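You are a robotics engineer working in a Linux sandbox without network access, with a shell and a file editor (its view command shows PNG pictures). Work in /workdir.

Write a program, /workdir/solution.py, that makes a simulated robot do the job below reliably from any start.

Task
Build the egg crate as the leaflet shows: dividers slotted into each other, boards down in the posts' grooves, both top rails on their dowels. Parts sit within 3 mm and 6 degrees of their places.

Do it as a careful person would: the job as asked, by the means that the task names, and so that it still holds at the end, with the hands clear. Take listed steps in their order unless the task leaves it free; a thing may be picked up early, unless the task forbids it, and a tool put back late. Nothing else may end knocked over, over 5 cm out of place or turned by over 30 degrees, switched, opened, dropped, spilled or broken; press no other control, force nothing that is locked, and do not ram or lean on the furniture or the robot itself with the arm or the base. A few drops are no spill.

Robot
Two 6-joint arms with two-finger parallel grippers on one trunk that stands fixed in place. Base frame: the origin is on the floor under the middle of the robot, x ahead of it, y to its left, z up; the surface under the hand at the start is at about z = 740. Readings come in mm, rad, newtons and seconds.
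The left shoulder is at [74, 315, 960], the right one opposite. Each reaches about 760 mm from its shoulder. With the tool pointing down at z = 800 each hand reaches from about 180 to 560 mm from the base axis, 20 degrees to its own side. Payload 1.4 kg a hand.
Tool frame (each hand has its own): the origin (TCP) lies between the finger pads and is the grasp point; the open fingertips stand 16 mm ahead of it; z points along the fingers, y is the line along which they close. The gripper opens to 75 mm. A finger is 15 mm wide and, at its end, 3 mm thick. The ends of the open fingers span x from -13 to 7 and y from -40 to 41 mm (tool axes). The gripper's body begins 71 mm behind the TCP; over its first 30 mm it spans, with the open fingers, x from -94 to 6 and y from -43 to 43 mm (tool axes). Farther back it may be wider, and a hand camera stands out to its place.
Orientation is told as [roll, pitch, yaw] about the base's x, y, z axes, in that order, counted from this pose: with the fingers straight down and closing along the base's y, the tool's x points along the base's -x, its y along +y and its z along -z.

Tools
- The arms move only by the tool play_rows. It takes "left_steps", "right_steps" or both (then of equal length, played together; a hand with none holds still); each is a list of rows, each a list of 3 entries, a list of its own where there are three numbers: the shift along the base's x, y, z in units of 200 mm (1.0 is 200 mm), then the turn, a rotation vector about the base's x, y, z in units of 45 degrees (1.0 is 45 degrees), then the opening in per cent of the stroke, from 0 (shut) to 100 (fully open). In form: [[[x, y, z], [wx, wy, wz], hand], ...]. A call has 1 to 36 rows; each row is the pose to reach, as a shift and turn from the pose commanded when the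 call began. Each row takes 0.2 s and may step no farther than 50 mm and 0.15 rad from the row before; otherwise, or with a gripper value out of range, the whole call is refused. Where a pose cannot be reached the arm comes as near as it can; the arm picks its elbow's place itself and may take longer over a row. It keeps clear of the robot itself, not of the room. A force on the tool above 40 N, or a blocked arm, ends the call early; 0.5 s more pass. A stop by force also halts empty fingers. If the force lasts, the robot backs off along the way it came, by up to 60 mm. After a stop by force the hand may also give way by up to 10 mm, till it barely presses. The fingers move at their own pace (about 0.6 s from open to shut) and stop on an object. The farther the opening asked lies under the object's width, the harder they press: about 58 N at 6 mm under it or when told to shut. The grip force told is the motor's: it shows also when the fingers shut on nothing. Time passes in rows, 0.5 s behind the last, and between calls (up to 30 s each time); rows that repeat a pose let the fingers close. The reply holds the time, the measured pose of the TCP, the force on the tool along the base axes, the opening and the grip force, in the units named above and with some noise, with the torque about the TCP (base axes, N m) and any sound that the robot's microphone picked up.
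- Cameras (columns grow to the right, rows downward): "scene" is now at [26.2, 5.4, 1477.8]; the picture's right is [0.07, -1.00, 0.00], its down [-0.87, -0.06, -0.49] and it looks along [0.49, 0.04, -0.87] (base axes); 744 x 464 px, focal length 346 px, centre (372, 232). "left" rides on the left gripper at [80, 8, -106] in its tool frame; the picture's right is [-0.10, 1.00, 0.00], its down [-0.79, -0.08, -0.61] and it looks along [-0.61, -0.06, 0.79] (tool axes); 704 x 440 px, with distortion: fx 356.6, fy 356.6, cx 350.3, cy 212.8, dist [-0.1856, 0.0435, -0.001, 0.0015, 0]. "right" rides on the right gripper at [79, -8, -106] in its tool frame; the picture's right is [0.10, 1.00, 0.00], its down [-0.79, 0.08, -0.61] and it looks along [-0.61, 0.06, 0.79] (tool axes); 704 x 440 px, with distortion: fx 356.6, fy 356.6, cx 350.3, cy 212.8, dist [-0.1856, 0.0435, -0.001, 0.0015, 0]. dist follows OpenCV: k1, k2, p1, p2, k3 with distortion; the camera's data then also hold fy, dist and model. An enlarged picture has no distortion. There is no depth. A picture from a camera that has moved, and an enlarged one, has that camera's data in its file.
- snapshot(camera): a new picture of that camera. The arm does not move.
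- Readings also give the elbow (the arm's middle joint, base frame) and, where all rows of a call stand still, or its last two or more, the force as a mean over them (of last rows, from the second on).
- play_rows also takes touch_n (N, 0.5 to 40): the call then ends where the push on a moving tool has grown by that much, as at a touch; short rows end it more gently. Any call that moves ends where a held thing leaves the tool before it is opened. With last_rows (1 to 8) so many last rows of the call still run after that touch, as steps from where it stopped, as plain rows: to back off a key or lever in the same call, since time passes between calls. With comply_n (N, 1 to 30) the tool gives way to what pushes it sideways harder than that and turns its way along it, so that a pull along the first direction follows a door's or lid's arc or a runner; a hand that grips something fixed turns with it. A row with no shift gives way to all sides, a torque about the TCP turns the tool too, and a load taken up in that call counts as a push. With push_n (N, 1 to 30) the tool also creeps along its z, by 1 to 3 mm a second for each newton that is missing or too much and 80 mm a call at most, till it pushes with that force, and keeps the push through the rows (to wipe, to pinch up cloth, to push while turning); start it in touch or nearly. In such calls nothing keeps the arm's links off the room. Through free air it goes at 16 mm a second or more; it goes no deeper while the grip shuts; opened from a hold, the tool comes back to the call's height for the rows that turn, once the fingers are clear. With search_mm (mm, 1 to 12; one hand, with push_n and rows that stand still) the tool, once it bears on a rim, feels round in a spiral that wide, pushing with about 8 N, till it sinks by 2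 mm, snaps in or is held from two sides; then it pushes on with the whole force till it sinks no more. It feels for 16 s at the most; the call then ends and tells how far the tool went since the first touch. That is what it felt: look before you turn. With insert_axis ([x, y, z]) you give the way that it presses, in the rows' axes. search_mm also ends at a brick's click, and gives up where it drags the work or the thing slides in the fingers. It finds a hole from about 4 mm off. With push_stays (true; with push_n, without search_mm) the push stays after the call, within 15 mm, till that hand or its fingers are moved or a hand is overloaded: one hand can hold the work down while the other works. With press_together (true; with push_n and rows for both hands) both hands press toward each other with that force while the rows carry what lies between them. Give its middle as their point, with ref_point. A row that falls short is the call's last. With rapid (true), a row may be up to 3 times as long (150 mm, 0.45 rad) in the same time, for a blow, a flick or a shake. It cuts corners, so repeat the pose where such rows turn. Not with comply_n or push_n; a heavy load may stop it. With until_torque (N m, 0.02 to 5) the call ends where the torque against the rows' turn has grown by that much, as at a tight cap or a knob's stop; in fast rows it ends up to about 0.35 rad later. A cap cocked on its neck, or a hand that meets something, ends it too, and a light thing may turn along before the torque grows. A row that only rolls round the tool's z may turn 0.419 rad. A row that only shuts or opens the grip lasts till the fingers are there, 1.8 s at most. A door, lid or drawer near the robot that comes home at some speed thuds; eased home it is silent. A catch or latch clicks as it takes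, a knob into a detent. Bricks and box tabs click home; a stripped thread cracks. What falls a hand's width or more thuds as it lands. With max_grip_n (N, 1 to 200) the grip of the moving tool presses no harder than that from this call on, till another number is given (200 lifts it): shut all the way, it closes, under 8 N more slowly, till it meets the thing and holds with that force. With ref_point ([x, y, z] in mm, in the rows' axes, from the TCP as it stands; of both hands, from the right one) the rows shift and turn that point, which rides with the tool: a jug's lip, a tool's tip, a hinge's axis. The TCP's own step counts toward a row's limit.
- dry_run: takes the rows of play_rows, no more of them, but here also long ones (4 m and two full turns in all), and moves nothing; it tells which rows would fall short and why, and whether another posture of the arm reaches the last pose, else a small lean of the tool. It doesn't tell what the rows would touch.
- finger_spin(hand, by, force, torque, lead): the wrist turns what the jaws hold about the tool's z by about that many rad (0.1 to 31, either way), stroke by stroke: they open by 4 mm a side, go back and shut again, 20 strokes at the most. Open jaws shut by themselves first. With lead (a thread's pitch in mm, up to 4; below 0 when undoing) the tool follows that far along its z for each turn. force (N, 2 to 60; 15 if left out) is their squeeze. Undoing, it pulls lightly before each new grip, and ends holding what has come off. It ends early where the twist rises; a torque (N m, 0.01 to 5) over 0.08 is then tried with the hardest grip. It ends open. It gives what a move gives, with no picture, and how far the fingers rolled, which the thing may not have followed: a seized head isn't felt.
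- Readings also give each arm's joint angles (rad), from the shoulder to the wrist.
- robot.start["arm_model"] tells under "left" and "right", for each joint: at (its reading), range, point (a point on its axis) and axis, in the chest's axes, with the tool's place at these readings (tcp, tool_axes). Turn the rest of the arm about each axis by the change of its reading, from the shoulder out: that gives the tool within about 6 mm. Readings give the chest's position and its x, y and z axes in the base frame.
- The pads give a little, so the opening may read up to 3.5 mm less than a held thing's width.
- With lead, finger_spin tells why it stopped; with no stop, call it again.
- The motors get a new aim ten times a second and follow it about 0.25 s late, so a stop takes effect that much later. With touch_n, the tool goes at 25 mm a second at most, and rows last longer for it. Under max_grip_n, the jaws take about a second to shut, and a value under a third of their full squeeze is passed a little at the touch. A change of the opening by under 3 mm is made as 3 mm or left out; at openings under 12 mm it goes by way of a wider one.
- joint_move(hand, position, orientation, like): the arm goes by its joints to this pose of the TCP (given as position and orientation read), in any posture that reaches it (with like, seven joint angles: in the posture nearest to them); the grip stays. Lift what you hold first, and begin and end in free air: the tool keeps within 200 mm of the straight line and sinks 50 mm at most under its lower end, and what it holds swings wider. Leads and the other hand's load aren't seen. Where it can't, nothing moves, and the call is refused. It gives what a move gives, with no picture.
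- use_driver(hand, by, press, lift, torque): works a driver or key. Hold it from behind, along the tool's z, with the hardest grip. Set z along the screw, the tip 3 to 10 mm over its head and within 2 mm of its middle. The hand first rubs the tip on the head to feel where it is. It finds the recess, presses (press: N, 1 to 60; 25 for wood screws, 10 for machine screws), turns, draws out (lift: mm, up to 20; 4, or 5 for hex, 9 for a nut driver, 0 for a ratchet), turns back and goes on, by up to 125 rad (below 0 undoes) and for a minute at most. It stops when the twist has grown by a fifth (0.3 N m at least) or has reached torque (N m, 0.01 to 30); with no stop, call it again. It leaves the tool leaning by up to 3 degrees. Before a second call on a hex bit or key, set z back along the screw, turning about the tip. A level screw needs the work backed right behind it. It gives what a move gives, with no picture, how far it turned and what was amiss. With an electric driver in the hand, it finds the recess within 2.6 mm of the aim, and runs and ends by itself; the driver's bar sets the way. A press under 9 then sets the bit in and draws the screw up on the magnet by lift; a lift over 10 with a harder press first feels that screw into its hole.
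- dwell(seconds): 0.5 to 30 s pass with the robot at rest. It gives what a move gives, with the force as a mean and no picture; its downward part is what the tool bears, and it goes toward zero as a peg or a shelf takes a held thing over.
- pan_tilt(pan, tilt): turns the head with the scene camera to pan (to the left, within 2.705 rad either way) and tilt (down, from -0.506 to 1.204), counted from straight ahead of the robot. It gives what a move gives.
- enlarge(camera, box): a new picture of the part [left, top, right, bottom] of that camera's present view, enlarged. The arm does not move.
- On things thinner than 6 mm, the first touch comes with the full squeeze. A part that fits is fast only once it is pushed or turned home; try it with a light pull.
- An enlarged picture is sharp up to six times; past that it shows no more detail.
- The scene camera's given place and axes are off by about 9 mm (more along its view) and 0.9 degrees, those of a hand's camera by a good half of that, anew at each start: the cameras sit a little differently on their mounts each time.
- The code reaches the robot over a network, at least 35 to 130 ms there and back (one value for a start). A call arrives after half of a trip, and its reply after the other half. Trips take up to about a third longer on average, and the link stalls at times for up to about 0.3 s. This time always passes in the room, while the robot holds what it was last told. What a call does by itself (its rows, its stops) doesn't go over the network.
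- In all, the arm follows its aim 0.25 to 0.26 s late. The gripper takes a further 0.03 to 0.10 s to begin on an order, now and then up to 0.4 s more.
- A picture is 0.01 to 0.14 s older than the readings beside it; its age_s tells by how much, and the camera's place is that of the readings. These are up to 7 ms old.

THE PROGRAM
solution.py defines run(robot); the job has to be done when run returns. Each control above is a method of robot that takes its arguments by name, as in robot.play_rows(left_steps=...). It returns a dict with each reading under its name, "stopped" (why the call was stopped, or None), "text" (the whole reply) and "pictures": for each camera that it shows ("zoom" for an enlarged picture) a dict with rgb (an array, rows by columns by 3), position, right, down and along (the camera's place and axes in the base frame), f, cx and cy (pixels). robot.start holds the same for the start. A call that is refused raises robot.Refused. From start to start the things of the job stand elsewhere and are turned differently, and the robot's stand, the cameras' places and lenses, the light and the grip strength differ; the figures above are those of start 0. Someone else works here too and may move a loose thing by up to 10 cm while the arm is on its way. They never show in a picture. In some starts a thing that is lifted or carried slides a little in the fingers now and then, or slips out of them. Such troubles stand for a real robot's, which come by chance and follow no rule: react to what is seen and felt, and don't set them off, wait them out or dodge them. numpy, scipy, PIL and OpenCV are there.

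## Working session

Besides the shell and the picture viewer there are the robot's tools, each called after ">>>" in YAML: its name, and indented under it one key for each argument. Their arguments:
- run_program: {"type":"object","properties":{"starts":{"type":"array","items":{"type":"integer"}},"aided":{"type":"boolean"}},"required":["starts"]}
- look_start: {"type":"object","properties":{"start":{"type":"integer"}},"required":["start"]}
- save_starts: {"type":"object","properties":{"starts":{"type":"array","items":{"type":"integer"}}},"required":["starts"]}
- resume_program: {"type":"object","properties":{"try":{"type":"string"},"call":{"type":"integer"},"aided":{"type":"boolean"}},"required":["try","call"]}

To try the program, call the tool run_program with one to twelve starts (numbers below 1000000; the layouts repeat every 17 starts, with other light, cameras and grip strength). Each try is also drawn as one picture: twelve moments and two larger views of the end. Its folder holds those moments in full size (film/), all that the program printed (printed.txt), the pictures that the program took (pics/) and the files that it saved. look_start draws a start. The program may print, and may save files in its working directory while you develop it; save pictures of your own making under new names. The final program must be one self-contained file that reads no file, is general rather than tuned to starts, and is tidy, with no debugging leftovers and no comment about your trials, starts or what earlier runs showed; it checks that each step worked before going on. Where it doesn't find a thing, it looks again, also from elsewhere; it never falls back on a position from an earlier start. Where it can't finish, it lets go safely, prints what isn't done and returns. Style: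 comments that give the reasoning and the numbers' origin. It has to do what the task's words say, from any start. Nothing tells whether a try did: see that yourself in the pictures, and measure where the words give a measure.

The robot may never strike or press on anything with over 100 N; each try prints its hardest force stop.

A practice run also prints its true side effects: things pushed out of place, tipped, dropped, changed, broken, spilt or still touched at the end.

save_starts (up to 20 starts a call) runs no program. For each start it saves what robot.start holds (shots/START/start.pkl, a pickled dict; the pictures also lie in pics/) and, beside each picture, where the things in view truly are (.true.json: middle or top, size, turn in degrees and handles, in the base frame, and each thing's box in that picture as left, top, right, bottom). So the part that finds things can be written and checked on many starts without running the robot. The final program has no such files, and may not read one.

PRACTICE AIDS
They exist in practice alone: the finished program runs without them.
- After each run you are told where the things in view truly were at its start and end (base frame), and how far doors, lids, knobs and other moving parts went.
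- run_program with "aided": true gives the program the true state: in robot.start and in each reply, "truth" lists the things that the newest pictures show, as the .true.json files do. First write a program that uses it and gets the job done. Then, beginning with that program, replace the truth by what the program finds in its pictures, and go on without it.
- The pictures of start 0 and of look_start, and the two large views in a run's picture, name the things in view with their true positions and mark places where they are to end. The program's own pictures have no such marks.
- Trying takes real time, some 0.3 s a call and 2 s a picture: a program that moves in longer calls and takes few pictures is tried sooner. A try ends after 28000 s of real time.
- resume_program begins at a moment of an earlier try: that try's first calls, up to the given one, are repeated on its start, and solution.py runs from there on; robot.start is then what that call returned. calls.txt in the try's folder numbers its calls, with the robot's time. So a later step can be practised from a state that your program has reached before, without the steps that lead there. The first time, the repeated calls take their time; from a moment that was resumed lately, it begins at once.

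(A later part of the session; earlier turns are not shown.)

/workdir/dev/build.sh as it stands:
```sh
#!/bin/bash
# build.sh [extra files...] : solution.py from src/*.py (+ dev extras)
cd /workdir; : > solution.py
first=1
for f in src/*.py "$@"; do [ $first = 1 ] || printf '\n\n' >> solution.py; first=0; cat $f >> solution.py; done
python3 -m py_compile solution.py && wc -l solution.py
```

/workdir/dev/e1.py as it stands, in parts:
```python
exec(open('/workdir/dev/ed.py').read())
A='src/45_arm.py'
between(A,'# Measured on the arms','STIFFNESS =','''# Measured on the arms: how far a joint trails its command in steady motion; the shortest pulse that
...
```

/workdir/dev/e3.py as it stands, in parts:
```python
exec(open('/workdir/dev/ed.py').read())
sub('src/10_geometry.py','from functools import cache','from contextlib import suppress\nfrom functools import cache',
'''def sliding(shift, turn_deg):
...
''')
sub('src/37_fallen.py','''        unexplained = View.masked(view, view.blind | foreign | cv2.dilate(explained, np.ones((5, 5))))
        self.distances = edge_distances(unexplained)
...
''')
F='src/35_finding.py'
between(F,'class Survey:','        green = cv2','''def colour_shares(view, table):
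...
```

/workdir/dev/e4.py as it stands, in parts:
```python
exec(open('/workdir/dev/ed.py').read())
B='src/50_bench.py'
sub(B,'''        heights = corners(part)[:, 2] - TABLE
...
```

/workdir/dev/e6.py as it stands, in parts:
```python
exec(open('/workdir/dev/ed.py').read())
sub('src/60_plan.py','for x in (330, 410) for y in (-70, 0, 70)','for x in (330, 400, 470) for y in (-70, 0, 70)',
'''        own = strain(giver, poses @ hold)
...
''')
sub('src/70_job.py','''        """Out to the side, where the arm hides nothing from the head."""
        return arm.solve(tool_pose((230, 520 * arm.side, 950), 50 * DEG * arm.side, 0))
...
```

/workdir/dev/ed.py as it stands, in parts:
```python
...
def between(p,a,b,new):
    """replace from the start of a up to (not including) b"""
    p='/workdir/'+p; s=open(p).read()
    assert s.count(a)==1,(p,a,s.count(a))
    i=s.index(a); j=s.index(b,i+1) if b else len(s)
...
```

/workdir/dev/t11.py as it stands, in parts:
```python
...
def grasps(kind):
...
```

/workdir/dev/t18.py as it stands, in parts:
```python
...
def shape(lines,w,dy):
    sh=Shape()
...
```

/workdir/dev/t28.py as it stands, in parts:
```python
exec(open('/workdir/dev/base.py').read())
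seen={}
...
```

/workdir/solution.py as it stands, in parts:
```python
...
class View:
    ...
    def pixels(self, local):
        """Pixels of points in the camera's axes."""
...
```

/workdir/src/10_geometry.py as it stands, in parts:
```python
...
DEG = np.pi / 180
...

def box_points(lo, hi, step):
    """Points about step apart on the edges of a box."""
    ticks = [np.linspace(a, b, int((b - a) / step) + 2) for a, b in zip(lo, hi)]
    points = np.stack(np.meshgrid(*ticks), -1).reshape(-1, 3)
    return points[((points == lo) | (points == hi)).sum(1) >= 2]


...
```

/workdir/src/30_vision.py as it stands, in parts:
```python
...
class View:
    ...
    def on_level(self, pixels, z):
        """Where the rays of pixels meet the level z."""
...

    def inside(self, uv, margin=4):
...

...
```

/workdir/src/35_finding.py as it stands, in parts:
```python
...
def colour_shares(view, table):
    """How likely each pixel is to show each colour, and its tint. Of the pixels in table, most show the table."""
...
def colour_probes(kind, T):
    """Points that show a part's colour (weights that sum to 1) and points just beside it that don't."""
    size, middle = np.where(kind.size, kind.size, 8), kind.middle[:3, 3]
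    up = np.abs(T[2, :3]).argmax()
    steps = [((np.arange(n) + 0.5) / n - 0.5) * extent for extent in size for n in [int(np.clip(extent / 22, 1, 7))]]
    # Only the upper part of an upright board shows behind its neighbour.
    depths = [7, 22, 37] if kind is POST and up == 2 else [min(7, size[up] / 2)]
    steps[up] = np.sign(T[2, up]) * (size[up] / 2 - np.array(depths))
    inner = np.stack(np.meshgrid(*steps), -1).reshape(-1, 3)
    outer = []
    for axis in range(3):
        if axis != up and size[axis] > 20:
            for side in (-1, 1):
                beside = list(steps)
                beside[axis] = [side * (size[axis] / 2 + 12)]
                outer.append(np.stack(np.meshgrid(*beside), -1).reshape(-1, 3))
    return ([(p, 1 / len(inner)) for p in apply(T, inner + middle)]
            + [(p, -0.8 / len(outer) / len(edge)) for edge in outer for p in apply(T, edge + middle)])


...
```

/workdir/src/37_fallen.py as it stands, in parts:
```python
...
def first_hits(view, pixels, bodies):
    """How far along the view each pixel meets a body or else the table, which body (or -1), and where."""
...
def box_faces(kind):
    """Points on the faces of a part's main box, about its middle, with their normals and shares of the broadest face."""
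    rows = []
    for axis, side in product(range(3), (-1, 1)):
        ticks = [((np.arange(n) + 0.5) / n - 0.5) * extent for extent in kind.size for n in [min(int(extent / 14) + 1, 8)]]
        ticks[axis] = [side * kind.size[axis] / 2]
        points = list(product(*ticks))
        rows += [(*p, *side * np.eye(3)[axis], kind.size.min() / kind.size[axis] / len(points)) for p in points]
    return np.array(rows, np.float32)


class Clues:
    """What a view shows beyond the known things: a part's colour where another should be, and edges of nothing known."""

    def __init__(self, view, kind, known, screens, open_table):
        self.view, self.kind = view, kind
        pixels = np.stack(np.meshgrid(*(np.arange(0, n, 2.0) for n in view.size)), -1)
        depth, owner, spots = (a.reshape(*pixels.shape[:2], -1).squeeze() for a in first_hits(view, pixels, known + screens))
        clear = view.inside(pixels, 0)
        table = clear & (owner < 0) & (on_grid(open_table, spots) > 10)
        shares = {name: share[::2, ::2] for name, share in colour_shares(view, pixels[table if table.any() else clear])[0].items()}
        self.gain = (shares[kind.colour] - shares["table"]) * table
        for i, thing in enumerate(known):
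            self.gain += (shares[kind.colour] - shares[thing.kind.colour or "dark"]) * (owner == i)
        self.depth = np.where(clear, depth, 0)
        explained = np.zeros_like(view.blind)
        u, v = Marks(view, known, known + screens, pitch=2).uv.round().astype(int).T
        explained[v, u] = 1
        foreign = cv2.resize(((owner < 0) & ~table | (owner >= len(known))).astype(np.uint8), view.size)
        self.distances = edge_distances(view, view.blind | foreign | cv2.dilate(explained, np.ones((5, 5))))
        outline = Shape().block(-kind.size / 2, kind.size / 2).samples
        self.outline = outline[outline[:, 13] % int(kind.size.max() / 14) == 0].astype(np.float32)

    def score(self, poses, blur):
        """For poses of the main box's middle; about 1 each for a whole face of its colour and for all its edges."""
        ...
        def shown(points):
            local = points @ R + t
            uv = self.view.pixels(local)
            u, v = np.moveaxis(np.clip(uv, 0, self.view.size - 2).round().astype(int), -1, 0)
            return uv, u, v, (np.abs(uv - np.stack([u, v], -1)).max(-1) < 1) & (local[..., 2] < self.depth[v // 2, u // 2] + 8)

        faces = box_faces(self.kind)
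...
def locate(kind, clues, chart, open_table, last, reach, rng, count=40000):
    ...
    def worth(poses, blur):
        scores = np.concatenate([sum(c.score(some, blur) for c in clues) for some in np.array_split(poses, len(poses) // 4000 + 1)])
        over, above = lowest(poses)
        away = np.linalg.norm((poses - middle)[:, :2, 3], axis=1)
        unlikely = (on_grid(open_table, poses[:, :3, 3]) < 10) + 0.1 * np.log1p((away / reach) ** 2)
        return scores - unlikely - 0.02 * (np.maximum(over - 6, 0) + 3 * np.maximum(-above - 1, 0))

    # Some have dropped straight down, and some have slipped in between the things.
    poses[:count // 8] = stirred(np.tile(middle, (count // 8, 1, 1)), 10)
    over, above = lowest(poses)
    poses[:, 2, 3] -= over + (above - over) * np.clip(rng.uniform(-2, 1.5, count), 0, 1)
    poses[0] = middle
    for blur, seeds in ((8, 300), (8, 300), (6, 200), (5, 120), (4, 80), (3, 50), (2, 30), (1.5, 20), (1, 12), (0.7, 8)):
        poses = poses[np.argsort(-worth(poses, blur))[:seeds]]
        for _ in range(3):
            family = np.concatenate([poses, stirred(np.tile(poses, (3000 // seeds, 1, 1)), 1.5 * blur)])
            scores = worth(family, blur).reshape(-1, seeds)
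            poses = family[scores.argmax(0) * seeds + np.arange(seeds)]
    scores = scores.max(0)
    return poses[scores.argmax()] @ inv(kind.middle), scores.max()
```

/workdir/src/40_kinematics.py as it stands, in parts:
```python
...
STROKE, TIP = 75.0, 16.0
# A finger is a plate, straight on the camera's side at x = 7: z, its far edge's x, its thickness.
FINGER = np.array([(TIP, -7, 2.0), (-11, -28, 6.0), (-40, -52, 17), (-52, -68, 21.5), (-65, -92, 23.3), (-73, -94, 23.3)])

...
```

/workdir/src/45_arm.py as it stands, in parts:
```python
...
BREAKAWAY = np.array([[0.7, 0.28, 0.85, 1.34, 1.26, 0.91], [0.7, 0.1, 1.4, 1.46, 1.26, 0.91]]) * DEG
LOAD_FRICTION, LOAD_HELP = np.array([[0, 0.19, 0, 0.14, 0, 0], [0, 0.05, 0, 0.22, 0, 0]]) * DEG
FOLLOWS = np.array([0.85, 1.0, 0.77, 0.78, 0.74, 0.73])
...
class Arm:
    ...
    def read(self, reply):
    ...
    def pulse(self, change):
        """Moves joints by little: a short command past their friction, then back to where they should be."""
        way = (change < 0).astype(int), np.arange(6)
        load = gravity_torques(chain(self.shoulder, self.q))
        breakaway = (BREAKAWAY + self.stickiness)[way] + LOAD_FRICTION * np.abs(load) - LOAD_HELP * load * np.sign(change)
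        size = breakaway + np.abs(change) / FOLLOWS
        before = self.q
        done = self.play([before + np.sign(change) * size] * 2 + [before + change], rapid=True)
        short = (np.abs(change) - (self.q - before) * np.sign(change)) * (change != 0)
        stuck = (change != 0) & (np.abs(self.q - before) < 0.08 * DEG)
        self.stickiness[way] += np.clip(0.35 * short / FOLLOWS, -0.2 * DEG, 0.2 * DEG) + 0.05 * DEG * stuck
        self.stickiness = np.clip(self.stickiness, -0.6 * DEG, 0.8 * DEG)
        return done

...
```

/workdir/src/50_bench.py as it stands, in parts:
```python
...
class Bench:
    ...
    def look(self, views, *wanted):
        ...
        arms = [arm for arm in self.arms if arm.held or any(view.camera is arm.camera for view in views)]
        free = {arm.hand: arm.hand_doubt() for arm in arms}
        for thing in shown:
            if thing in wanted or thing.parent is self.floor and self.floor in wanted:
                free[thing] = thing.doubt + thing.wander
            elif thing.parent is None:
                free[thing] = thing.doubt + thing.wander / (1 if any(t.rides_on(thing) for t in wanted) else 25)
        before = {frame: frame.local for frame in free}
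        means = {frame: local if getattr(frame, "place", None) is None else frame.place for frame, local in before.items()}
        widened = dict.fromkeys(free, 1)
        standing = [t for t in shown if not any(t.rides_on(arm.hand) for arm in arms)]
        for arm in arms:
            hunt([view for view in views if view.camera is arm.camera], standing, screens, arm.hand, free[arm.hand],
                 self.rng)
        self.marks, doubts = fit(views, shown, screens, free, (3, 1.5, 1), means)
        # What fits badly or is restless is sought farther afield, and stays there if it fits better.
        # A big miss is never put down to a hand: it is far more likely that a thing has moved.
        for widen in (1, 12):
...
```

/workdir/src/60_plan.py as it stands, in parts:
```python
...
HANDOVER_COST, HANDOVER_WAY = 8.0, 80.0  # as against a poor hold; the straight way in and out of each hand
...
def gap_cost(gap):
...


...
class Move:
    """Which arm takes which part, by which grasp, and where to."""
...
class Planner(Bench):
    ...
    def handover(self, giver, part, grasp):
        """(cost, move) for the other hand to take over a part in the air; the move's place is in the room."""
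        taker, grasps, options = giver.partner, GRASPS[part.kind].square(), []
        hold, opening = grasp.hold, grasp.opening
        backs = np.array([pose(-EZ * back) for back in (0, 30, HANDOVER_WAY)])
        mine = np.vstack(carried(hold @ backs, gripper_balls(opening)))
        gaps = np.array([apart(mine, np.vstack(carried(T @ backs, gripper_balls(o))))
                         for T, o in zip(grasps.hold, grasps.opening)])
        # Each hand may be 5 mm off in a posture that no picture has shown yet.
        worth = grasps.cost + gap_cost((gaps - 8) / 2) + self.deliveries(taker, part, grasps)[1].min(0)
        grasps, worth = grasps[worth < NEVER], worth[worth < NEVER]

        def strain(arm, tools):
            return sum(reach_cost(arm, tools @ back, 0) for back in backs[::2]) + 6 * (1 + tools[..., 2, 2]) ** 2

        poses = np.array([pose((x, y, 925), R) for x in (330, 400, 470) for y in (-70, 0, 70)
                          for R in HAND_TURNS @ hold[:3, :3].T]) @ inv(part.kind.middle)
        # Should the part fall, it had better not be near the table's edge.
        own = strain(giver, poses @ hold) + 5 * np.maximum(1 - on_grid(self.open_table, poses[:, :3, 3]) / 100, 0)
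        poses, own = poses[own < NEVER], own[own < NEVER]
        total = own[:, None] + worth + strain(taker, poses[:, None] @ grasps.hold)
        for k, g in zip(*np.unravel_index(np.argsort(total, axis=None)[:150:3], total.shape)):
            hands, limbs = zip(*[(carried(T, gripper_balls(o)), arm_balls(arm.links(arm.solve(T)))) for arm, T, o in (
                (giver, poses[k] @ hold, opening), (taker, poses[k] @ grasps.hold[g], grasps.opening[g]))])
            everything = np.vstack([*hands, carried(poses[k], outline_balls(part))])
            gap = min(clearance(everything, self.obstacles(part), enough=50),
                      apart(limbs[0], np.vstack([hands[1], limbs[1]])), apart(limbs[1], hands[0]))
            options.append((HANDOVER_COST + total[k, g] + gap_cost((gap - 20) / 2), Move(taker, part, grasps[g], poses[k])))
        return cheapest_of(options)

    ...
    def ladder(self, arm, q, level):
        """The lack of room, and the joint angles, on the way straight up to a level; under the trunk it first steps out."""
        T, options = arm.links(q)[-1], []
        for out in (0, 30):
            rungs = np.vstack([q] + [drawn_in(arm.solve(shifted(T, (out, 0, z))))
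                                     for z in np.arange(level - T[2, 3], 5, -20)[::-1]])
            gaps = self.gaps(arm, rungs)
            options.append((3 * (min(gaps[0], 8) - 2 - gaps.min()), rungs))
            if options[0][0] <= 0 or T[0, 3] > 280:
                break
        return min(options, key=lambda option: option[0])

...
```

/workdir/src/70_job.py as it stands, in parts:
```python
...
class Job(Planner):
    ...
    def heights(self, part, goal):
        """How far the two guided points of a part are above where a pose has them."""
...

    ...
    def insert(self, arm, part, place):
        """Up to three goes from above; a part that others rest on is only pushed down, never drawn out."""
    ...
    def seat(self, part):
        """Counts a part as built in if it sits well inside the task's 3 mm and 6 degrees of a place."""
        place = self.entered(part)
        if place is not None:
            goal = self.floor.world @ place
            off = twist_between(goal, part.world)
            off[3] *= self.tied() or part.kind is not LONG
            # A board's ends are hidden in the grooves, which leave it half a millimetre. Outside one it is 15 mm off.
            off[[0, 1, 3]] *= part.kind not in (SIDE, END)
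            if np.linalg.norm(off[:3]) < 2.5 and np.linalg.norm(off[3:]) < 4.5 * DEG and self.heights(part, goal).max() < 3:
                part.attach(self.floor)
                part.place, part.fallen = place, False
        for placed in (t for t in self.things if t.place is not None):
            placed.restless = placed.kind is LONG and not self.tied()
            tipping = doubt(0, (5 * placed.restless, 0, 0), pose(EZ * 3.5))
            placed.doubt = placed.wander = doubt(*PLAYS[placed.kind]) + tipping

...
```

```bash
cd /workdir; export OMP_NUM_THREADS=1; cat > /tmp/e.py <<'E'
import sys; sys.path.insert(0,'/workdir/dev'); from ed import *
s=open('/workdir/src/10_geometry.py').read()
head='''"""Builds the egg crate: long dividers, cross dividers, posts, side boards, end boards and rails, in that order.

The fits leave about half a millimetre, while the arms' readings are off by centimetres. So every
thing has a model whose edges are fitted to the pictures, and each fit also corrects a model of the
arm's errors. The floor is first slid to where both hands reach all round it. Each part is then lined up
over its guides, fed through them rim by rim, let go and measured. After a slip, or when something
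has been moved, the hands get clear, everything is found again and the work goes on from there.
"""
'''
open('/workdir/src/10_geometry.py','w').write(head+s)
sub('src/37_fallen.py',
'"""Points on the faces of a part\'s main box, about its middle, with their normals and shares of the broadest face."""','"""Points on a part\'s main box, about its middle, with their normals and their shares of the broadest face."""',
'''        ticks = [((np.arange(n) + 0.5) / n - 0.5) * extent for extent in kind.size for n in [min(int(extent / 14) + 1, 8)]]
''','''        ticks = [midpoints(extent, min(int(extent / 14) + 1, 8)) for extent in kind.size]
''',
'"""What a view shows beyond the known things: a part\'s colour where another should be, and edges of nothing known."""','"""What a view shows beyond the known things: a part\'s colour in place of another, and unexplained edges."""',
'''        depth, owner, spots = (a.reshape(*pixels.shape[:2], -1).squeeze() for a in first_hits(view, pixels, known + screens))
''','''        hits = first_hits(view, pixels, known + screens)
        depth, owner, spots = (hit.reshape(*pixels.shape[:2], -1).squeeze() for hit in hits)
''',
'''        shares = {name: share[::2, ::2] for name, share in colour_shares(view, pixels[table if table.any() else clear])[0].items()}
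''','''        shares, _ = colour_shares(view, pixels[table if table.any() else clear])
        shares = {name: share[::2, ::2] for name, share in shares.items()}
''',
'''            return uv, u, v, (np.abs(uv - np.stack([u, v], -1)).max(-1) < 1) & (local[..., 2] < self.depth[v // 2, u // 2] + 8)
''','''            inside = np.abs(uv - np.stack([u, v], -1)).max(-1) < 1
            return uv, u, v, inside & (local[..., 2] < self.depth[v // 2, u // 2] + 8)
''',
'''        scores = np.concatenate([sum(c.score(some, blur) for c in clues) for some in np.array_split(poses, len(poses) // 4000 + 1)])
''','''        batches = np.array_split(poses, len(poses) // 4000 + 1)
        scores = np.concatenate([sum(clue.score(batch, blur) for clue in clues) for batch in batches])
''',
'''    for blur, seeds in ((8, 300), (8, 300), (6, 200), (5, 120), (4, 80), (3, 50), (2, 30), (1.5, 20), (1, 12), (0.7, 8)):
''','''    for blur, seeds in zip((8, 8, 6, 5, 4, 3, 2, 1.5, 1, 0.7), (300, 300, 200, 120, 80, 50, 30, 20, 12, 8)):
''')
sub('src/10_geometry.py','''def box_points(lo, hi, step):''','''def midpoints(extent, count):
    """The middles of so many equal pieces of a stretch about 0."""
    return ((np.arange(count) + 0.5) / count - 0.5) * extent


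def box_points(lo, hi, step):''')
sub('src/35_finding.py','''    steps = [((np.arange(n) + 0.5) / n - 0.5) * extent for extent in size for n in [int(np.clip(extent / 22, 1, 7))]]
''','''    steps = [midpoints(extent, int(np.clip(extent / 22, 1, 7))) for extent in size]
''')
sub('src/40_kinematics.py','''FINGER = np.array([(TIP, -7, 2.0), (-11, -28, 6.0), (-40, -52, 17), (-52, -68, 21.5), (-65, -92, 23.3), (-73, -94, 23.3)])''',
'''FINGER = np.array([(TIP, -7, 2), (-11, -28, 6), (-40, -52, 17), (-52, -68, 21.5), (-65, -92, 23.3), (-73, -94, 23.3)])''')
sub('src/45_arm.py','''        breakaway = (BREAKAWAY + self.stickiness)[way] + LOAD_FRICTION * np.abs(load) - LOAD_HELP * load * np.sign(change)
        size = breakaway + np.abs(change) / FOLLOWS
''','''        loaded = LOAD_FRICTION * np.abs(load) - LOAD_HELP * load * np.sign(change)
        size = (BREAKAWAY + self.stickiness)[way] + loaded + np.abs(change) / FOLLOWS
''')
sub('src/50_bench.py','''        means = {frame: local if getattr(frame, "place", None) is None else frame.place for frame, local in before.items()}
''','''        means = {**before, **{t: t.place for t in shown if t in free and t.place is not None}}
''')
sub('src/60_plan.py','''            options.append((HANDOVER_COST + total[k, g] + gap_cost((gap - 20) / 2), Move(taker, part, grasps[g], poses[k])))
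''','''            cost = HANDOVER_COST + total[k, g] + gap_cost((gap - 20) / 2)
            options.append((cost, Move(taker, part, grasps[g], poses[k])))
''',
'"""The lack of room, and the joint angles, on the way straight up to a level; under the trunk it first steps out."""','"""The lack of room, and the joint angles, on the way up to a level; under the trunk it first steps out."""')
sub('src/70_job.py','''            if np.linalg.norm(off[:3]) < 2.5 and np.linalg.norm(off[3:]) < 4.5 * DEG and self.heights(part, goal).max() < 3:
''','''            down = self.heights(part, goal).max() < 3
            if down and np.linalg.norm(off[:3]) < 2.5 and np.linalg.norm(off[3:]) < 4.5 * DEG:
''')
E
python3 /tmp/e.py; dev/build.sh; awk 'length>120 {print FILENAME":"FNR": "$0}' src/*; python3 - <<'E'
import ast,re
s=open('/workdir/solution.py').read(); t=ast.parse(s)
names=[n.name for n in ast.walk(t) if isinstance(n,(ast.FunctionDef,ast.ClassDef))]
for n in t.body:
    if isinstance(n,ast.Assign): names+=[x.id for tt in n.targets for x in ast.walk(tt) if isinstance(x,ast.Name)]
print([n for n in set(names) if len(re.findall(r'\b'+n+r'\b',s))<2])
E
python3 -m pyflakes solution.py 2>&1 | head
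```

```text
2703 solution.py
['__getitem__', 'on_level']
python3.13: No module named pyflakes
```

```bash
cd /workdir; export OMP_NUM_THREADS=1; python3 - <<'E'
import sys; sys.path.insert(0,'/workdir/dev'); from ed import *
between('src/30_vision.py','    def on_level(self','    def inside(self','')
E
python3 dev/t17.py 0 7 13 2>&1 | cut -c1-260; python3 dev/t29.py 026/42:2 >/dev/null && echo clues ok; dev/build.sh dev/hook.py
```

```text
0 to:r1.0 fl:r0.3(460,0,135) lo:l0.6 lo:l0.4 cr:r0.5 cr:r0.5 cr:r0.3 po:l1.3 po:l1.6 po:l0.5 po:l1.3 si:l0.8 si:l0.6 en:r2.3/3 to:r1.1 lo:r0.0(432,-290,-81) en:r0.5 to:r0.5 to:r0.3 lo:r0.0(512,-250,-81) left 0 t 21.5
7 fl:l0.0(340,20,-179) lo:l0.3 lo:l0.3 cr:r0.3 cr:r0.3 cr:r0.1 po:l0.1 po:l0.0 po:l0.1 po:l0.8 si:l0.3 si:l0.6 en:r0.8 en:r0.0 to:r0.5 to:r3.8/14 left 0 t 16.5
13 to:r0.9 fl:l0.0(440,40,135) lo:l0.4 lo:l0.3 cr:r0.5 cr:r0.5 cr:r0.5 po:l1.0 po:l0.8 po:l0.5 po:l1.0 si:l0.6 si:l0.4 en:r0.5 lo:r0.0(420,-241,-83) en:r0.8 to:r0.5 to:r6.5/35 lo:r0.0(500,-221,-83) left 0 t 21.8
clues ok
2807 solution.py
```

>>> run_program:
  starts: [51,52,53,54,55,56,57,58,59,60,61,62]

```text
start 51: the program ran to its end; ended at 1680 s after 1520 calls; force stops 0; side effects: none; picture: runs/027_start51/film.png
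truly, at the start (base frame, mm): egg crate floor middle [575.0, 7.0, 754.0], turned -137.0 degrees; corner post middle [679.0, 398.0, 790.0], turned 162.0 degrees; corner post middle [660.0, 343.0, 790.0], turned 72.0 degrees; corner post middle [642.0, 288.0, 790.0], turned 162.0 degrees; corner post middle [624.0, 233.0, 790.0], turned 72.0 degrees; long divider middle [355.0, 359.0, 773.0], turned -113.0 degrees; long side board middle [425.0, 330.0, 782.0], turned -113.0 degrees; end board middle [550.0, -244.0, 782.0], turned -81.0 degrees; top rail middle [376.0, -256.0, 747.0], turned -87.0 degrees; long divider middle [390.0, 345.0, 773.0], turned -113.0 degrees; long side board middle [460.0, 315.0, 782.0], turned -113.0 degrees; end board middle [587.0, -238.0, 782.0], turned -81.0 degrees; top rail middle [347.0, 20.0, 747.0], turned -68.0 degrees; cross divider middle [437.0, -262.0, 773.0], turned -81.0 degrees; cross divider middle [475.0, -256.0, 773.0], turned -81.0 degrees; cross divider middle [512.0, -250.0, 773.0], turned -81.0 degrees
truly, at the end (base frame, mm): egg crate floor middle [478.0, 10.0, 754.0], turned 135.0 degrees; corner post middle [608.0, -8.0, 792.0], turned 135.0 degrees; corner post middle [496.0, -120.0, 792.0], turned 45.0 degrees; corner post middle [460.0, 141.0, 792.0], turned -135.0 degrees; corner post middle [348.0, 28.0, 792.0], turned -45.0 degrees; long divider middle [460.0, -8.0, 783.0], turned 135.0 degrees; long side board middle [422.0, -45.0, 792.0], turned 135.0 degrees; end board middle [404.0, 85.0, 792.0], turned 45.0 degrees; top rail middle [552.0, -63.0, 835.0], turned 45.0 degrees; long divider middle [497.0, 29.0, 783.0], turned 135.0 degrees; long side board middle [534.0, 66.0, 792.0], turned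 135.0 degrees; end board middle [553.0, -65.0, 792.0], turned -135.0 degrees; top rail middle [403.0, 85.0, 835.0], turned -135.0 degrees; cross divider middle [478.0, 10.0, 783.0], turned 45.0 degrees; cross divider middle [441.0, 47.0, 783.0], turned 45.0 degrees; cross divider middle [515.0, -27.0, 783.0], turned 45.0 degrees
The crate is built.

start 52: the program ran to its end; ended at 1465 s after 1346 calls; force stops 0; side effects: none; picture: runs/027_start52/film.png
truly, at the start (base frame, mm): egg crate floor middle [464.0, 64.0, 754.0], turned -176.0 degrees; corner post middle [661.0, 331.0, 790.0], turned -179.0 degrees; corner post middle [662.0, 273.0, 790.0], turned 91.0 degrees; corner post middle [663.0, 216.0, 790.0], turned -179.0 degrees; corner post middle [664.0, 158.0, 790.0], turned 91.0 degrees; long divider middle [340.0, 406.0, 773.0], turned -99.0 degrees; long side board middle [415.0, 394.0, 782.0], turned -99.0 degrees; end board middle [568.0, -164.0, 782.0], turned -100.0 degrees; top rail middle [275.0, -157.0, 747.0], turned -90.0 degrees; long divider middle [378.0, 400.0, 773.0], turned -99.0 degrees; long side board middle [453.0, 388.0, 782.0], turned -99.0 degrees; end board middle [606.0, -170.0, 782.0], turned -100.0 degrees; top rail middle [343.0, -205.0, 747.0], turned -76.0 degrees; cross divider middle [456.0, -143.0, 773.0], turned -100.0 degrees; cross divider middle [494.0, -150.0, 773.0], turned -100.0 degrees; cross divider middle [531.0, -157.0, 773.0], turned -100.0 degrees
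truly, at the end (base frame, mm): egg crate floor middle [433.0, 86.0, 754.0], turned 150.0 degrees; corner post middle [381.0, 207.0, 792.0], turned -120.0 degrees; corner post middle [486.0, -35.0, 792.0], turned 60.0 degrees; corner post middle [564.0, 102.0, 792.0], turned 150.0 degrees; corner post middle [303.0, 69.0, 792.0], turned -30.0 degrees; long divider middle [447.0, 108.0, 783.0], turned 150.0 degrees; long side board middle [472.0, 154.0, 792.0], turned 150.0 degrees; end board middle [342.0, 138.0, 792.0], turned -120.0 degrees; top rail middle [525.0, 34.0, 835.0], turned -120.0 degrees; long divider middle [421.0, 63.0, 783.0], turned 150.0 degrees; long side board middle [393.0, 17.0, 792.0], turned 150.0 degrees; end board middle [524.0, 33.0, 792.0], turned -119.0 degrees; top rail middle [342.0, 139.0, 835.0], turned -120.0 degrees; cross divider middle [388.0, 111.0, 783.0], turned -120.0 degrees; cross divider middle [434.0, 85.0, 783.0], turned -120.0 degrees; cross divider middle [479.0, 59.0, 783.0], turned -120.0 degrees
The crate is built.

start 53: the program ran to its end; ended at 1614 s after 1521 calls; force stops 0; side effects: none; picture: runs/027_start53/film.png
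truly, at the start (base frame, mm): egg crate floor middle [577.0, 64.0, 754.0], turned 3.0 degrees; corner post middle [661.0, 496.0, 790.0], turned 167.0 degrees; corner post middle [648.0, 440.0, 790.0], turned 77.0 degrees; corner post middle [635.0, 383.0, 790.0], turned 167.0 degrees; corner post middle [622.0, 326.0, 790.0], turned 77.0 degrees; long divider middle [395.0, 266.0, 773.0], turned -52.0 degrees; long side board middle [455.0, 313.0, 782.0], turned -52.0 degrees; end board middle [524.0, -189.0, 782.0], turned -57.0 degrees; top rail middle [360.0, 76.0, 747.0], turned 69.0 degrees; long divider middle [425.0, 290.0, 773.0], turned -52.0 degrees; long side board middle [485.0, 336.0, 782.0], turned -52.0 degrees; end board middle [556.0, -168.0, 782.0], turned -57.0 degrees; top rail middle [339.0, -225.0, 747.0], turned 86.0 degrees; cross divider middle [428.0, -250.0, 773.0], turned -57.0 degrees; cross divider middle [460.0, -230.0, 773.0], turned -57.0 degrees; cross divider middle [492.0, -209.0, 773.0], turned -57.0 degrees
truly, at the end (base frame, mm): egg crate floor middle [449.0, 64.0, 754.0], turned -14.0 degrees; corner post middle [569.0, 116.0, 792.0], turned 165.0 degrees; corner post middle [531.0, -38.0, 792.0], turned 76.0 degrees; corner post middle [365.0, 167.0, 792.0], turned -104.0 degrees; corner post middle [327.0, 13.0, 792.0], turned -14.0 degrees; long divider middle [443.0, 39.0, 783.0], turned -14.0 degrees; long side board middle [429.0, -12.0, 792.0], turned -14.0 degrees; end board middle [550.0, 38.0, 792.0], turned 76.0 degrees; top rail middle [346.0, 90.0, 835.0], turned 76.0 degrees; long divider middle [455.0, 89.0, 783.0], turned -14.0 degrees; long side board middle [467.0, 141.0, 792.0], turned -14.0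 degrees; end board middle [346.0, 90.0, 792.0], turned 76.0 degrees; top rail middle [550.0, 39.0, 835.0], turned 76.0 degrees; cross divider middle [449.0, 64.0, 783.0], turned 76.0 degrees; cross divider middle [398.0, 77.0, 783.0], turned 76.0 degrees; cross divider middle [499.0, 52.0, 783.0], turned 76.0 degrees
Trouble: the end board does not go in
The crate is built.

start 54: the program ran to its end; ended at 1281 s after 1199 calls; force stops 0; side effects: none; picture: runs/027_start54/film.png
truly, at the start (base frame, mm): egg crate floor middle [529.0, 49.0, 754.0], turned -85.0 degrees; corner post middle [609.0, 376.0, 790.0], turned 101.0 degrees; corner post middle [620.0, 319.0, 790.0], turned -169.0 degrees; corner post middle [632.0, 262.0, 790.0], turned 101.0 degrees; long divider middle [352.0, 315.0, 773.0], turned -67.0 degrees; long side board middle [422.0, 344.0, 782.0], turned -67.0 degrees; end board middle [544.0, -258.0, 782.0], turned -72.0 degrees; top rail middle [303.0, -23.0, 747.0], turned 79.0 degrees; long divider middle [387.0, 329.0, 773.0], turned -67.0 degrees; long side board middle [457.0, 359.0, 782.0], turned -67.0 degrees; end board middle [580.0, -247.0, 782.0], turned -72.0 degrees; top rail middle [329.0, -240.0, 747.0], turned -89.0 degrees; cross divider middle [435.0, -293.0, 773.0], turned -72.0 degrees; cross divider middle [471.0, -281.0, 773.0], turned -72.0 degrees; cross divider middle [507.0, -270.0, 773.0], turned -72.0 degrees; short slotted stand middle [405.0, 337.0, 751.0], turned -67.0 degrees
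truly, at the end (base frame, mm): egg crate floor middle [427.0, 12.0, 754.0], turned -47.0 degrees; corner post middle [556.0, -11.0, 792.0], turned 132.0 degrees; corner post middle [297.0, 35.0, 792.0], turned -47.0 degrees; corner post middle [413.0, 143.0, 792.0], turned -136.0 degrees; corner post middle [440.0, -118.0, 792.0], turned 43.0 degrees; long divider middle [408.0, -6.0, 783.0], turned -47.0 degrees; long side board middle [369.0, -41.0, 792.0], turned -47.0 degrees; end board middle [355.0, 88.0, 792.0], turned 43.0 degrees; top rail middle [356.0, 89.0, 835.0], turned 43.0 degrees; long divider middle [446.0, 30.0, 783.0], turned -47.0 degrees; long side board middle [484.0, 66.0, 792.0], turned -47.0 degrees; end board middle [497.0, -65.0, 792.0], turned 43.0 degrees; top rail middle [498.0, -65.0, 835.0], turned -137.0 degrees; cross divider middle [427.0, 12.0, 783.0], turned 43.0 degrees; cross divider middle [392.0, 50.0, 783.0], turned 43.0 degrees; cross divider middle [462.0, -26.0, 783.0], turned 43.0 degrees
The crate is built.

start 55: the program ran to its end; ended at 1403 s after 1361 calls; force stops 0; side effects: none; picture: runs/027_start55/film.png
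truly, at the start (base frame, mm): egg crate floor middle [451.0, -65.0, 754.0], turned 9.0 degrees; corner post middle [530.0, 286.0, 790.0], turned -150.0 degrees; corner post middle [559.0, 236.0, 790.0], turned 120.0 degrees; corner post middle [588.0, 185.0, 790.0], turned -150.0 degrees; corner post middle [617.0, 135.0, 790.0], turned 120.0 degrees; long divider middle [295.0, 298.0, 773.0], turned -87.0 degrees; long side board middle [371.0, 301.0, 782.0], turned -87.0 degrees; end board middle [498.0, -374.0, 782.0], turned -115.0 degrees; top rail middle [231.0, -287.0, 747.0], turned -102.0 degrees; long divider middle [333.0, 300.0, 773.0], turned -87.0 degrees; long side board middle [409.0, 303.0, 782.0], turned -87.0 degrees; end board middle [533.0, -390.0, 782.0], turned -115.0 degrees; top rail middle [307.0, -321.0, 747.0], turned -94.0 degrees; cross divider middle [395.0, -327.0, 773.0], turned -115.0 degrees; cross divider middle [429.0, -343.0, 773.0], turned -115.0 degrees; cross divider middle [464.0, -358.0, 773.0], turned -115.0 degrees
truly, at the end (base frame, mm): egg crate floor middle [386.0, 0.0, 754.0], turned -44.0 degrees; corner post middle [366.0, 130.0, 792.0], turned -134.0 degrees; corner post middle [255.0, 17.0, 792.0], turned -45.0 degrees; corner post middle [516.0, -17.0, 792.0], turned 135.0 degrees; corner post middle [405.0, -130.0, 792.0], turned 45.0 degrees; long divider middle [368.0, -19.0, 783.0], turned -45.0 degrees; long side board middle [330.0, -56.0, 792.0], turned -45.0 degrees; end board middle [311.0, 74.0, 792.0], turned -135.0 degrees; top rail middle [310.0, 74.0, 835.0], turned -135.0 degrees; long divider middle [404.0, 18.0, 783.0], turned -45.0 degrees; long side board middle [441.0, 57.0, 792.0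], turned 135.0 degrees; end board middle [460.0, -74.0, 792.0], turned -134.0 degrees; top rail middle [461.0, -74.0, 835.0], turned 46.0 degrees; cross divider middle [386.0, -1.0, 783.0], turned -134.0 degrees; cross divider middle [349.0, 36.0, 783.0], turned -135.0 degrees; cross divider middle [422.0, -37.0, 783.0], turned -134.0 degrees
The crate is built.

start 56: the program ran to its end; ended at 1645 s after 1482 calls; force stops 0; side effects: none; picture: runs/027_start56/film.png
truly, at the start (base frame, mm): egg crate floor middle [555.0, 31.0, 754.0], turned 174.0 degrees; corner post middle [619.0, 408.0, 790.0], turned 149.0 degrees; corner post middle [589.0, 358.0, 790.0], turned 59.0 degrees; corner post middle [560.0, 308.0, 790.0], turned 149.0 degrees; corner post middle [530.0, 258.0, 790.0], turned 59.0 degrees; long divider middle [335.0, 344.0, 773.0], turned -99.0 degrees; long side board middle [410.0, 332.0, 782.0], turned -99.0 degrees; end board middle [545.0, -238.0, 782.0], turned -83.0 degrees; top rail middle [332.0, 22.0, 747.0], turned -58.0 degrees; long divider middle [373.0, 338.0, 773.0], turned -99.0 degrees; long side board middle [448.0, 326.0, 782.0], turned -99.0 degrees; end board middle [583.0, -233.0, 782.0], turned -83.0 degrees; top rail middle [312.0, -299.0, 747.0], turned 130.0 degrees; cross divider middle [432.0, -252.0, 773.0], turned -83.0 degrees; cross divider middle [470.0, -248.0, 773.0], turned -83.0 degrees; cross divider middle [507.0, -243.0, 773.0], turned -83.0 degrees
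truly, at the end (base frame, mm): egg crate floor middle [401.0, 2.0, 754.0], turned 106.0 degrees; corner post middle [506.0, -77.0, 792.0], turned 104.0 degrees; corner post middle [354.0, -121.0, 792.0], turned 16.0 degrees; corner post middle [447.0, 125.0, 792.0], turned -164.0 degrees; corner post middle [295.0, 80.0, 792.0], turned -74.0 degrees; long divider middle [425.0, 10.0, 783.0], turned 106.0 degrees; long side board middle [476.0, 24.0, 792.0], turned 106.0 degrees; end board middle [429.0, -99.0, 792.0], turned -164.0 degrees; top rail middle [429.0, -98.0, 835.0], turned -164.0 degrees; long divider middle [375.0, -5.0, 783.0], turned 106.0 degrees; long side board middle [325.0, -20.0, 792.0], turned 106.0 degrees; end board middle [370.0, 103.0, 792.0], turned -164.0 degrees; top rail middle [371.0, 103.0, 835.0], turned 16.0 degrees; cross divider middle [400.0, 2.0, 783.0], turned 16.0 degrees; cross divider middle [385.0, 51.0, 783.0], turned 17.0 degrees; cross divider middle [415.0, -48.0, 783.0], turned -163.0 degrees
The crate is built.

start 57: the program ran to its end; ended at 2982 s after 2471 calls; force stops 0; side effects: none; picture: runs/027_start57/film.png
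truly, at the start (base frame, mm): egg crate floor middle [525.0, 60.0, 754.0], turned -86.0 degrees; corner post middle [554.0, 358.0, 790.0], turned 74.0 degrees; corner post middle [538.0, 302.0, 790.0], turned 164.0 degrees; corner post middle [521.0, 246.0, 790.0], turned 74.0 degrees; long divider middle [309.0, 401.0, 773.0], turned -108.0 degrees; long side board middle [381.0, 378.0, 782.0], turned -108.0 degrees; end board middle [639.0, -190.0, 782.0], turned -73.0 degrees; top rail middle [323.0, 104.0, 747.0], turned 80.0 degrees; long divider middle [345.0, 389.0, 773.0], turned -108.0 degrees; long side board middle [417.0, 366.0, 782.0], turned -108.0 degrees; end board middle [675.0, -179.0, 782.0], turned -73.0 degrees; top rail middle [404.0, -181.0, 747.0], turned -111.0 degrees; cross divider middle [530.0, -224.0, 773.0], turned -73.0 degrees; cross divider middle [566.0, -213.0, 773.0], turned -73.0 degrees; cross divider middle [602.0, -201.0, 773.0], turned -73.0 degrees; short slotted stand middle [363.0, 383.0, 751.0], turned -108.0 degrees
truly, at the end (base frame, mm): egg crate floor middle [362.0, 4.0, 754.0], turned -89.0 degrees; corner post middle [444.0, -99.0, 792.0], turned 91.0 degrees; corner post middle [286.0, -103.0, 792.0], turned 3.0 degrees; corner post middle [439.0, 111.0, 792.0], turned -179.0 degrees; corner post middle [281.0, 107.0, 792.0], turned -88.0 degrees; long divider middle [389.0, 3.0, 783.0], turned 91.0 degrees; long side board middle [441.0, 6.0, 792.0], turned 91.0 degrees; end board middle [414.0, 540.0, 812.0], turned -165.0 degrees; top rail middle [448.0, -387.0, 747.0], turned -6.0 degrees; long divider middle [337.0, 5.0, 783.0], turned 91.0 degrees; long side board middle [283.0, 1.0, 792.0],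 turned -89.0 degrees; end board middle [662.0, -160.0, 782.0], turned -65.0 degrees; top rail middle [424.0, -266.0, 747.0], turned 136.0 degrees; cross divider middle [363.0, 4.0, 783.0], turned -1.0 degrees; cross divider middle [364.0, -48.0, 783.0], turned -1.0 degrees; cross divider middle [361.0, 56.0, 783.0], turned 178.0 degrees
The right arm stopped: stopped in row 5 (right hand): the held thing left the tool; the commanded pose is now the measured one
Trouble: a part has slipped out of the fingers
Trouble: the long stand is not where it was
The left arm stopped: stopped in row 7 (left hand): the held thing left the tool; the commanded pose is now the measured one
Trouble: a part has slipped out of the fingers
Trouble: the side board does not go in
Trouble: the side board does not go in
Trouble: the side board is not where it was
Trouble: the fingers closed to 0.0 mm on the end board
Trouble: the end board is not where it was
Trouble: the end board is not where it was
Trouble: the end board is not where it was
Trouble: the end board is not where it was
Trouble: the end board is not where it was
Trouble: the end board is not where it was
Trouble: the long stand is not where it was
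Not built in: 2 end board, 2 top rail

start 58: the program ran to its end; ended at 3912 s after 3561 calls; force stops 0; side effects: none; picture: runs/027_start58/film.png
truly, at the start (base frame, mm): egg crate floor middle [373.0, 35.0, 754.0], turned -178.0 degrees; corner post middle [528.0, 408.0, 790.0], turned 154.0 degrees; corner post middle [503.0, 356.0, 790.0], turned 64.0 degrees; corner post middle [477.0, 304.0, 790.0], turned 154.0 degrees; corner post middle [452.0, 251.0, 790.0], turned 64.0 degrees; long divider middle [238.0, 274.0, 773.0], turned -61.0 degrees; long side board middle [305.0, 310.0, 782.0], turned -61.0 degrees; end board middle [490.0, -203.0, 782.0], turned -74.0 degrees; top rail middle [200.0, -284.0, 747.0], turned 76.0 degrees; long divider middle [272.0, 292.0, 773.0], turned -61.0 degrees; long side board middle [338.0, 328.0, 782.0], turned -61.0 degrees; end board middle [526.0, -192.0, 782.0], turned -74.0 degrees; top rail middle [291.0, -192.0, 747.0], turned -95.0 degrees; cross divider middle [380.0, -235.0, 773.0], turned -74.0 degrees; cross divider middle [417.0, -224.0, 773.0], turned -74.0 degrees; cross divider middle [453.0, -213.0, 773.0], turned -74.0 degrees
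truly, at the end (base frame, mm): egg crate floor middle [339.0, 20.0, 754.0], turned -178.0 degrees; corner post middle [447.0, -55.0, 792.0], turned 91.0 degrees; corner post middle [237.0, -63.0, 792.0], turned 2.0 degrees; corner post middle [441.0, 103.0, 792.0], turned -178.0 degrees; corner post middle [231.0, 95.0, 792.0], turned -88.0 degrees; long divider middle [338.0, -6.0, 783.0], turned 2.0 degrees; long side board middle [335.0, 99.0, 792.0], turned 2.0 degrees; end board middle [233.0, 16.0, 792.0], turned -88.0 degrees; top rail middle [200.0, -284.0, 747.0], turned 76.0 degrees; long divider middle [337.0, 46.0, 783.0], turned 2.0 degrees; long side board middle [341.0, -59.0, 792.0], turned 2.0 degrees; end board middle [397.0, -502.0, 743.0], turned 92.0 degrees; top rail middle [291.0, -192.0, 747.0], turned -95.0 degrees; cross divider middle [338.0, 21.0, 783.0], turned 91.0 degrees; cross divider middle [286.0, 18.0, 783.0], turned -89.0 degrees; cross divider middle [390.0, 22.0, 783.0], turned -89.0 degrees
The left arm stopped: stopped in row 6 (left hand): the held thing left the tool; the commanded pose is now the measured one
Trouble: a part has slipped out of the fingers
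Trouble: the left arm has no free way
Trouble: the fingers did not get round the cross divider
Trouble: the end board does not go in
Trouble: the end board does not go in
Trouble: the end board does not go in
Trouble: the fingers did not get round the end board
Trouble: the fingers did not get round the long divider
Trouble: the fingers did not get round the end board
Trouble: the end board does not go in
Trouble: the end board does not go in
Trouble: the end board does not go in
Trouble: the end board does not go in
Trouble: the end board does not go in
Not built in: 1 end board, 2 top rail

start 59: the program ran to its end; ended at 1781 s after 1590 calls; force stops 0; side effects: none; picture: runs/027_start59/film.png
truly, at the start (base frame, mm): egg crate floor middle [493.0, 45.0, 754.0], turned 11.0 degrees; corner post middle [541.0, 399.0, 790.0], turned -168.0 degrees; corner post middle [566.0, 286.0, 790.0], turned -168.0 degrees; corner post middle [578.0, 229.0, 790.0], turned 102.0 degrees; long divider middle [350.0, 370.0, 773.0], turned -91.0 degrees; long side board middle [426.0, 369.0, 782.0], turned -91.0 degrees; end board middle [546.0, -320.0, 782.0], turned -90.0 degrees; top rail middle [353.0, -292.0, 747.0], turned -86.0 degrees; long divider middle [388.0, 369.0, 773.0], turned -91.0 degrees; long side board middle [464.0, 369.0, 782.0], turned -91.0 degrees; end board middle [584.0, -319.0, 782.0], turned -90.0 degrees; top rail middle [540.0, -132.0, 747.0], turned 3.0 degrees; cross divider middle [432.0, -320.0, 773.0], turned -90.0 degrees; cross divider middle [470.0, -320.0, 773.0], turned -90.0 degrees; cross divider middle [508.0, -320.0, 773.0], turned -90.0 degrees; long slotted stand middle [508.0, -320.0, 751.0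], turned -90.0 degrees
truly, at the end (base frame, mm): egg crate floor middle [434.0, -8.0, 754.0], turned -46.0 degrees; corner post middle [419.0, 122.0, 792.0], turned -136.0 degrees; corner post middle [304.0, 13.0, 792.0], turned -46.0 degrees; corner post middle [564.0, -30.0, 792.0], turned 135.0 degrees; corner post middle [449.0, -139.0, 792.0], turned 44.0 degrees; long divider middle [453.0, 9.0, 783.0], turned 134.0 degrees; long side board middle [491.0, 47.0, 792.0], turned 134.0 degrees; end board middle [360.0, 67.0, 792.0], turned -136.0 degrees; top rail middle [361.0, 68.0, 835.0], turned 44.0 degrees; long divider middle [415.0, -26.0, 783.0], turned 134.0 degrees; long side board middle [376.0, -63.0, 792.0], turned 133.0 degrees; end board middle [507.0, -85.0, 792.0], turned -136.0 degrees; top rail middle [506.0, -84.0, 835.0], turned 44.0 degrees; cross divider middle [434.0, -9.0, 783.0], turned 43.0 degrees; cross divider middle [470.0, -46.0, 783.0], turned 43.0 degrees; cross divider middle [398.0, 29.0, 783.0], turned -137.0 degrees
The crate is built.

start 60: the program ran to its end; ended at 1550 s after 1341 calls; force stops 0; side effects: none; picture: runs/027_start60/film.png
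truly, at the start (base frame, mm): egg crate floor middle [536.0, 161.0, 754.0], turned -176.0 degrees; corner post middle [525.0, 501.0, 790.0], turned -169.0 degrees; corner post middle [548.0, 388.0, 790.0], turned -169.0 degrees; corner post middle [559.0, 331.0, 790.0], turned 101.0 degrees; long divider middle [271.0, 418.0, 773.0], turned -111.0 degrees; long side board middle [342.0, 392.0, 782.0], turned -111.0 degrees; end board middle [431.0, -206.0, 782.0], turned -74.0 degrees; top rail middle [336.0, 115.0, 747.0], turned -85.0 degrees; long divider middle [306.0, 405.0, 773.0], turned -111.0 degrees; long side board middle [377.0, 379.0, 782.0], turned -111.0 degrees; end board middle [468.0, -195.0, 782.0], turned -74.0 degrees; top rail middle [458.0, -44.0, 747.0], turned -15.0 degrees; cross divider middle [321.0, -237.0, 773.0], turned -74.0 degrees; cross divider middle [358.0, -227.0, 773.0], turned -74.0 degrees; cross divider middle [394.0, -216.0, 773.0], turned -74.0 degrees; short slotted stand middle [324.0, 398.0, 751.0], turned -111.0 degrees
truly, at the end (base frame, mm): egg crate floor middle [370.0, 36.0, 754.0], turned 135.0 degrees; corner post middle [500.0, 17.0, 792.0], turned 135.0 degrees; corner post middle [240.0, 55.0, 792.0], turned -47.0 degrees; corner post middle [352.0, 166.0, 792.0], turned -135.0 degrees; corner post middle [387.0, -95.0, 792.0], turned 45.0 degrees; long divider middle [352.0, 18.0, 783.0], turned 135.0 degrees; long side board middle [313.0, -20.0, 792.0], turned 135.0 degrees; end board middle [297.0, 111.0, 792.0], turned 45.0 degrees; top rail middle [295.0, 111.0, 835.0], turned 45.0 degrees; long divider middle [389.0, 54.0, 783.0], turned 135.0 degrees; long side board middle [427.0, 91.0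, 792.0], turned 135.0 degrees; end board middle [443.0, -39.0, 792.0], turned -135.0 degrees; top rail middle [444.0, -40.0, 835.0], turned 45.0 degrees; cross divider middle [370.0, 36.0, 783.0], turned 45.0 degrees; cross divider middle [333.0, 73.0, 783.0], turned 44.0 degrees; cross divider middle [407.0, -1.0, 783.0], turned 45.0 degrees
Trouble: the top rail is not where it was
The crate is built.

start 61: the program ran to its end; ended at 1384 s after 1311 calls; force stops 0; side effects: none; picture: runs/027_start61/film.png
truly, at the start (base frame, mm): egg crate floor middle [534.0, 45.0, 754.0], turned 96.0 degrees; corner post middle [636.0, 368.0, 790.0], turned 108.0 degrees; corner post middle [654.0, 313.0, 790.0], turned -162.0 degrees; corner post middle [673.0, 258.0, 790.0], turned 108.0 degrees; long divider middle [325.0, 361.0, 773.0], turned -97.0 degrees; long side board middle [401.0, 352.0, 782.0], turned -97.0 degrees; end board middle [561.0, -245.0, 782.0], turned -93.0 degrees; top rail middle [295.0, -166.0, 747.0], turned -97.0 degrees; long divider middle [363.0, 356.0, 773.0], turned -97.0 degrees; long side board middle [439.0, 347.0, 782.0], turned -97.0 degrees; end board middle [599.0, -247.0, 782.0], turned -93.0 degrees; top rail middle [369.0, -175.0, 747.0], turned -88.0 degrees; cross divider middle [447.0, -240.0, 773.0], turned -93.0 degrees; cross divider middle [485.0, -241.0, 773.0], turned -93.0 degrees; cross divider middle [523.0, -243.0, 773.0], turned -93.0 degrees; short slotted stand middle [382.0, 354.0, 751.0], turned -97.0 degrees
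truly, at the end (base frame, mm): egg crate floor middle [412.0, -1.0, 754.0], turned 135.0 degrees; corner post middle [394.0, 130.0, 792.0], turned -136.0 degrees; corner post middle [281.0, 19.0, 792.0], turned -45.0 degrees; corner post middle [542.0, -20.0, 792.0], turned 135.0 degrees; corner post middle [429.0, -131.0, 792.0], turned 45.0 degrees; long divider middle [393.0, -19.0, 783.0], turned 135.0 degrees; long side board middle [355.0, -56.0, 792.0], turned 134.0 degrees; end board middle [485.0, -77.0, 792.0], turned -135.0 degrees; top rail middle [337.0, 75.0, 835.0], turned -135.0 degrees; long divider middle [430.0, 17.0, 783.0], turned 135.0 degrees; long side board middle [467.0, 55.0, 792.0], turned 135.0 degrees; end board middle [337.0, 74.0, 792.0], turned -135.0 degrees; top rail middle [485.0, -76.0, 835.0], turned -135.0 degrees; cross divider middle [412.0, -1.0, 783.0], turned -135.0 degrees; cross divider middle [375.0, 36.0, 783.0], turned -135.0 degrees; cross divider middle [448.0, -38.0, 783.0], turned -136.0 degrees
The crate is built.

start 62: the program ran to its end; ended at 1933 s after 1559 calls; force stops 0; side effects: none; picture: runs/027_start62/film.png
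truly, at the start (base frame, mm): egg crate floor middle [487.0, -45.0, 754.0], turned 37.0 degrees; corner post middle [522.0, 352.0, 790.0], turned 173.0 degrees; corner post middle [514.0, 294.0, 790.0], turned 83.0 degrees; corner post middle [507.0, 237.0, 790.0], turned 173.0 degrees; corner post middle [500.0, 179.0, 790.0], turned 83.0 degrees; long divider middle [309.0, 291.0, 773.0], turned -75.0 degrees; long side board middle [383.0, 311.0, 782.0], turned -75.0 degrees; end board middle [627.0, -305.0, 782.0], turned -71.0 degrees; top rail middle [353.0, -343.0, 747.0], turned 166.0 degrees; long divider middle [346.0, 301.0, 773.0], turned -75.0 degrees; long side board middle [420.0, 321.0, 782.0], turned -75.0 degrees; end board middle [663.0, -293.0, 782.0], turned -71.0 degrees; top rail middle [280.0, -71.0, 747.0], turned -81.0 degrees; cross divider middle [519.0, -342.0, 773.0], turned -71.0 degrees; cross divider middle [555.0, -330.0, 773.0], turned -71.0 degrees; cross divider middle [591.0, -318.0, 773.0], turned -71.0 degrees
truly, at the end (base frame, mm): egg crate floor middle [378.0, -10.0, 754.0], turned 88.0 degrees; corner post middle [302.0, 98.0, 792.0], turned -92.0 degrees; corner post middle [295.0, -112.0, 792.0], turned -2.0 degrees; corner post middle [460.0, 93.0, 792.0], turned 179.0 degrees; corner post middle [453.0, -117.0, 792.0], turned 87.0 degrees; long divider middle [404.0, -10.0, 783.0], turned -92.0 degrees; long side board middle [298.0, -8.0, 792.0], turned -92.0 degrees; end board middle [381.0, 95.0, 792.0], turned -2.0 degrees; top rail middle [381.0, 95.0, 835.0], turned 178.0 degrees; long divider middle [352.0, -9.0, 783.0], turned -92.0 degrees; long side board middle [456.0, -13.0, 792.0], turned -92.0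 degrees; end board middle [374.0, -114.0, 792.0], turned 178.0 degrees; top rail middle [374.0, -115.0, 835.0], turned 178.0 degrees; cross divider middle [378.0, -9.0, 783.0], turned -2.0 degrees; cross divider middle [376.0, -61.0, 783.0], turned -2.0 degrees; cross divider middle [379.0, 42.0, 783.0], turned -2.0 degrees
Trouble: no end board is in reach
Trouble: no end board is in reach
Trouble: no end board is in reach
Trouble: no end board is in reach
Trouble: no end board is in reach
Trouble: no end board is in reach
Trouble: no end board is in reach
Trouble: no end board is in reach
Trouble: no end board is in reach
Trouble: no end board is in reach
Trouble: no end board is in reach
Trouble: no end board is in reach
Trouble: no end board is in reach
Trouble: no end board is in reach
Not built in: 1 end board
```

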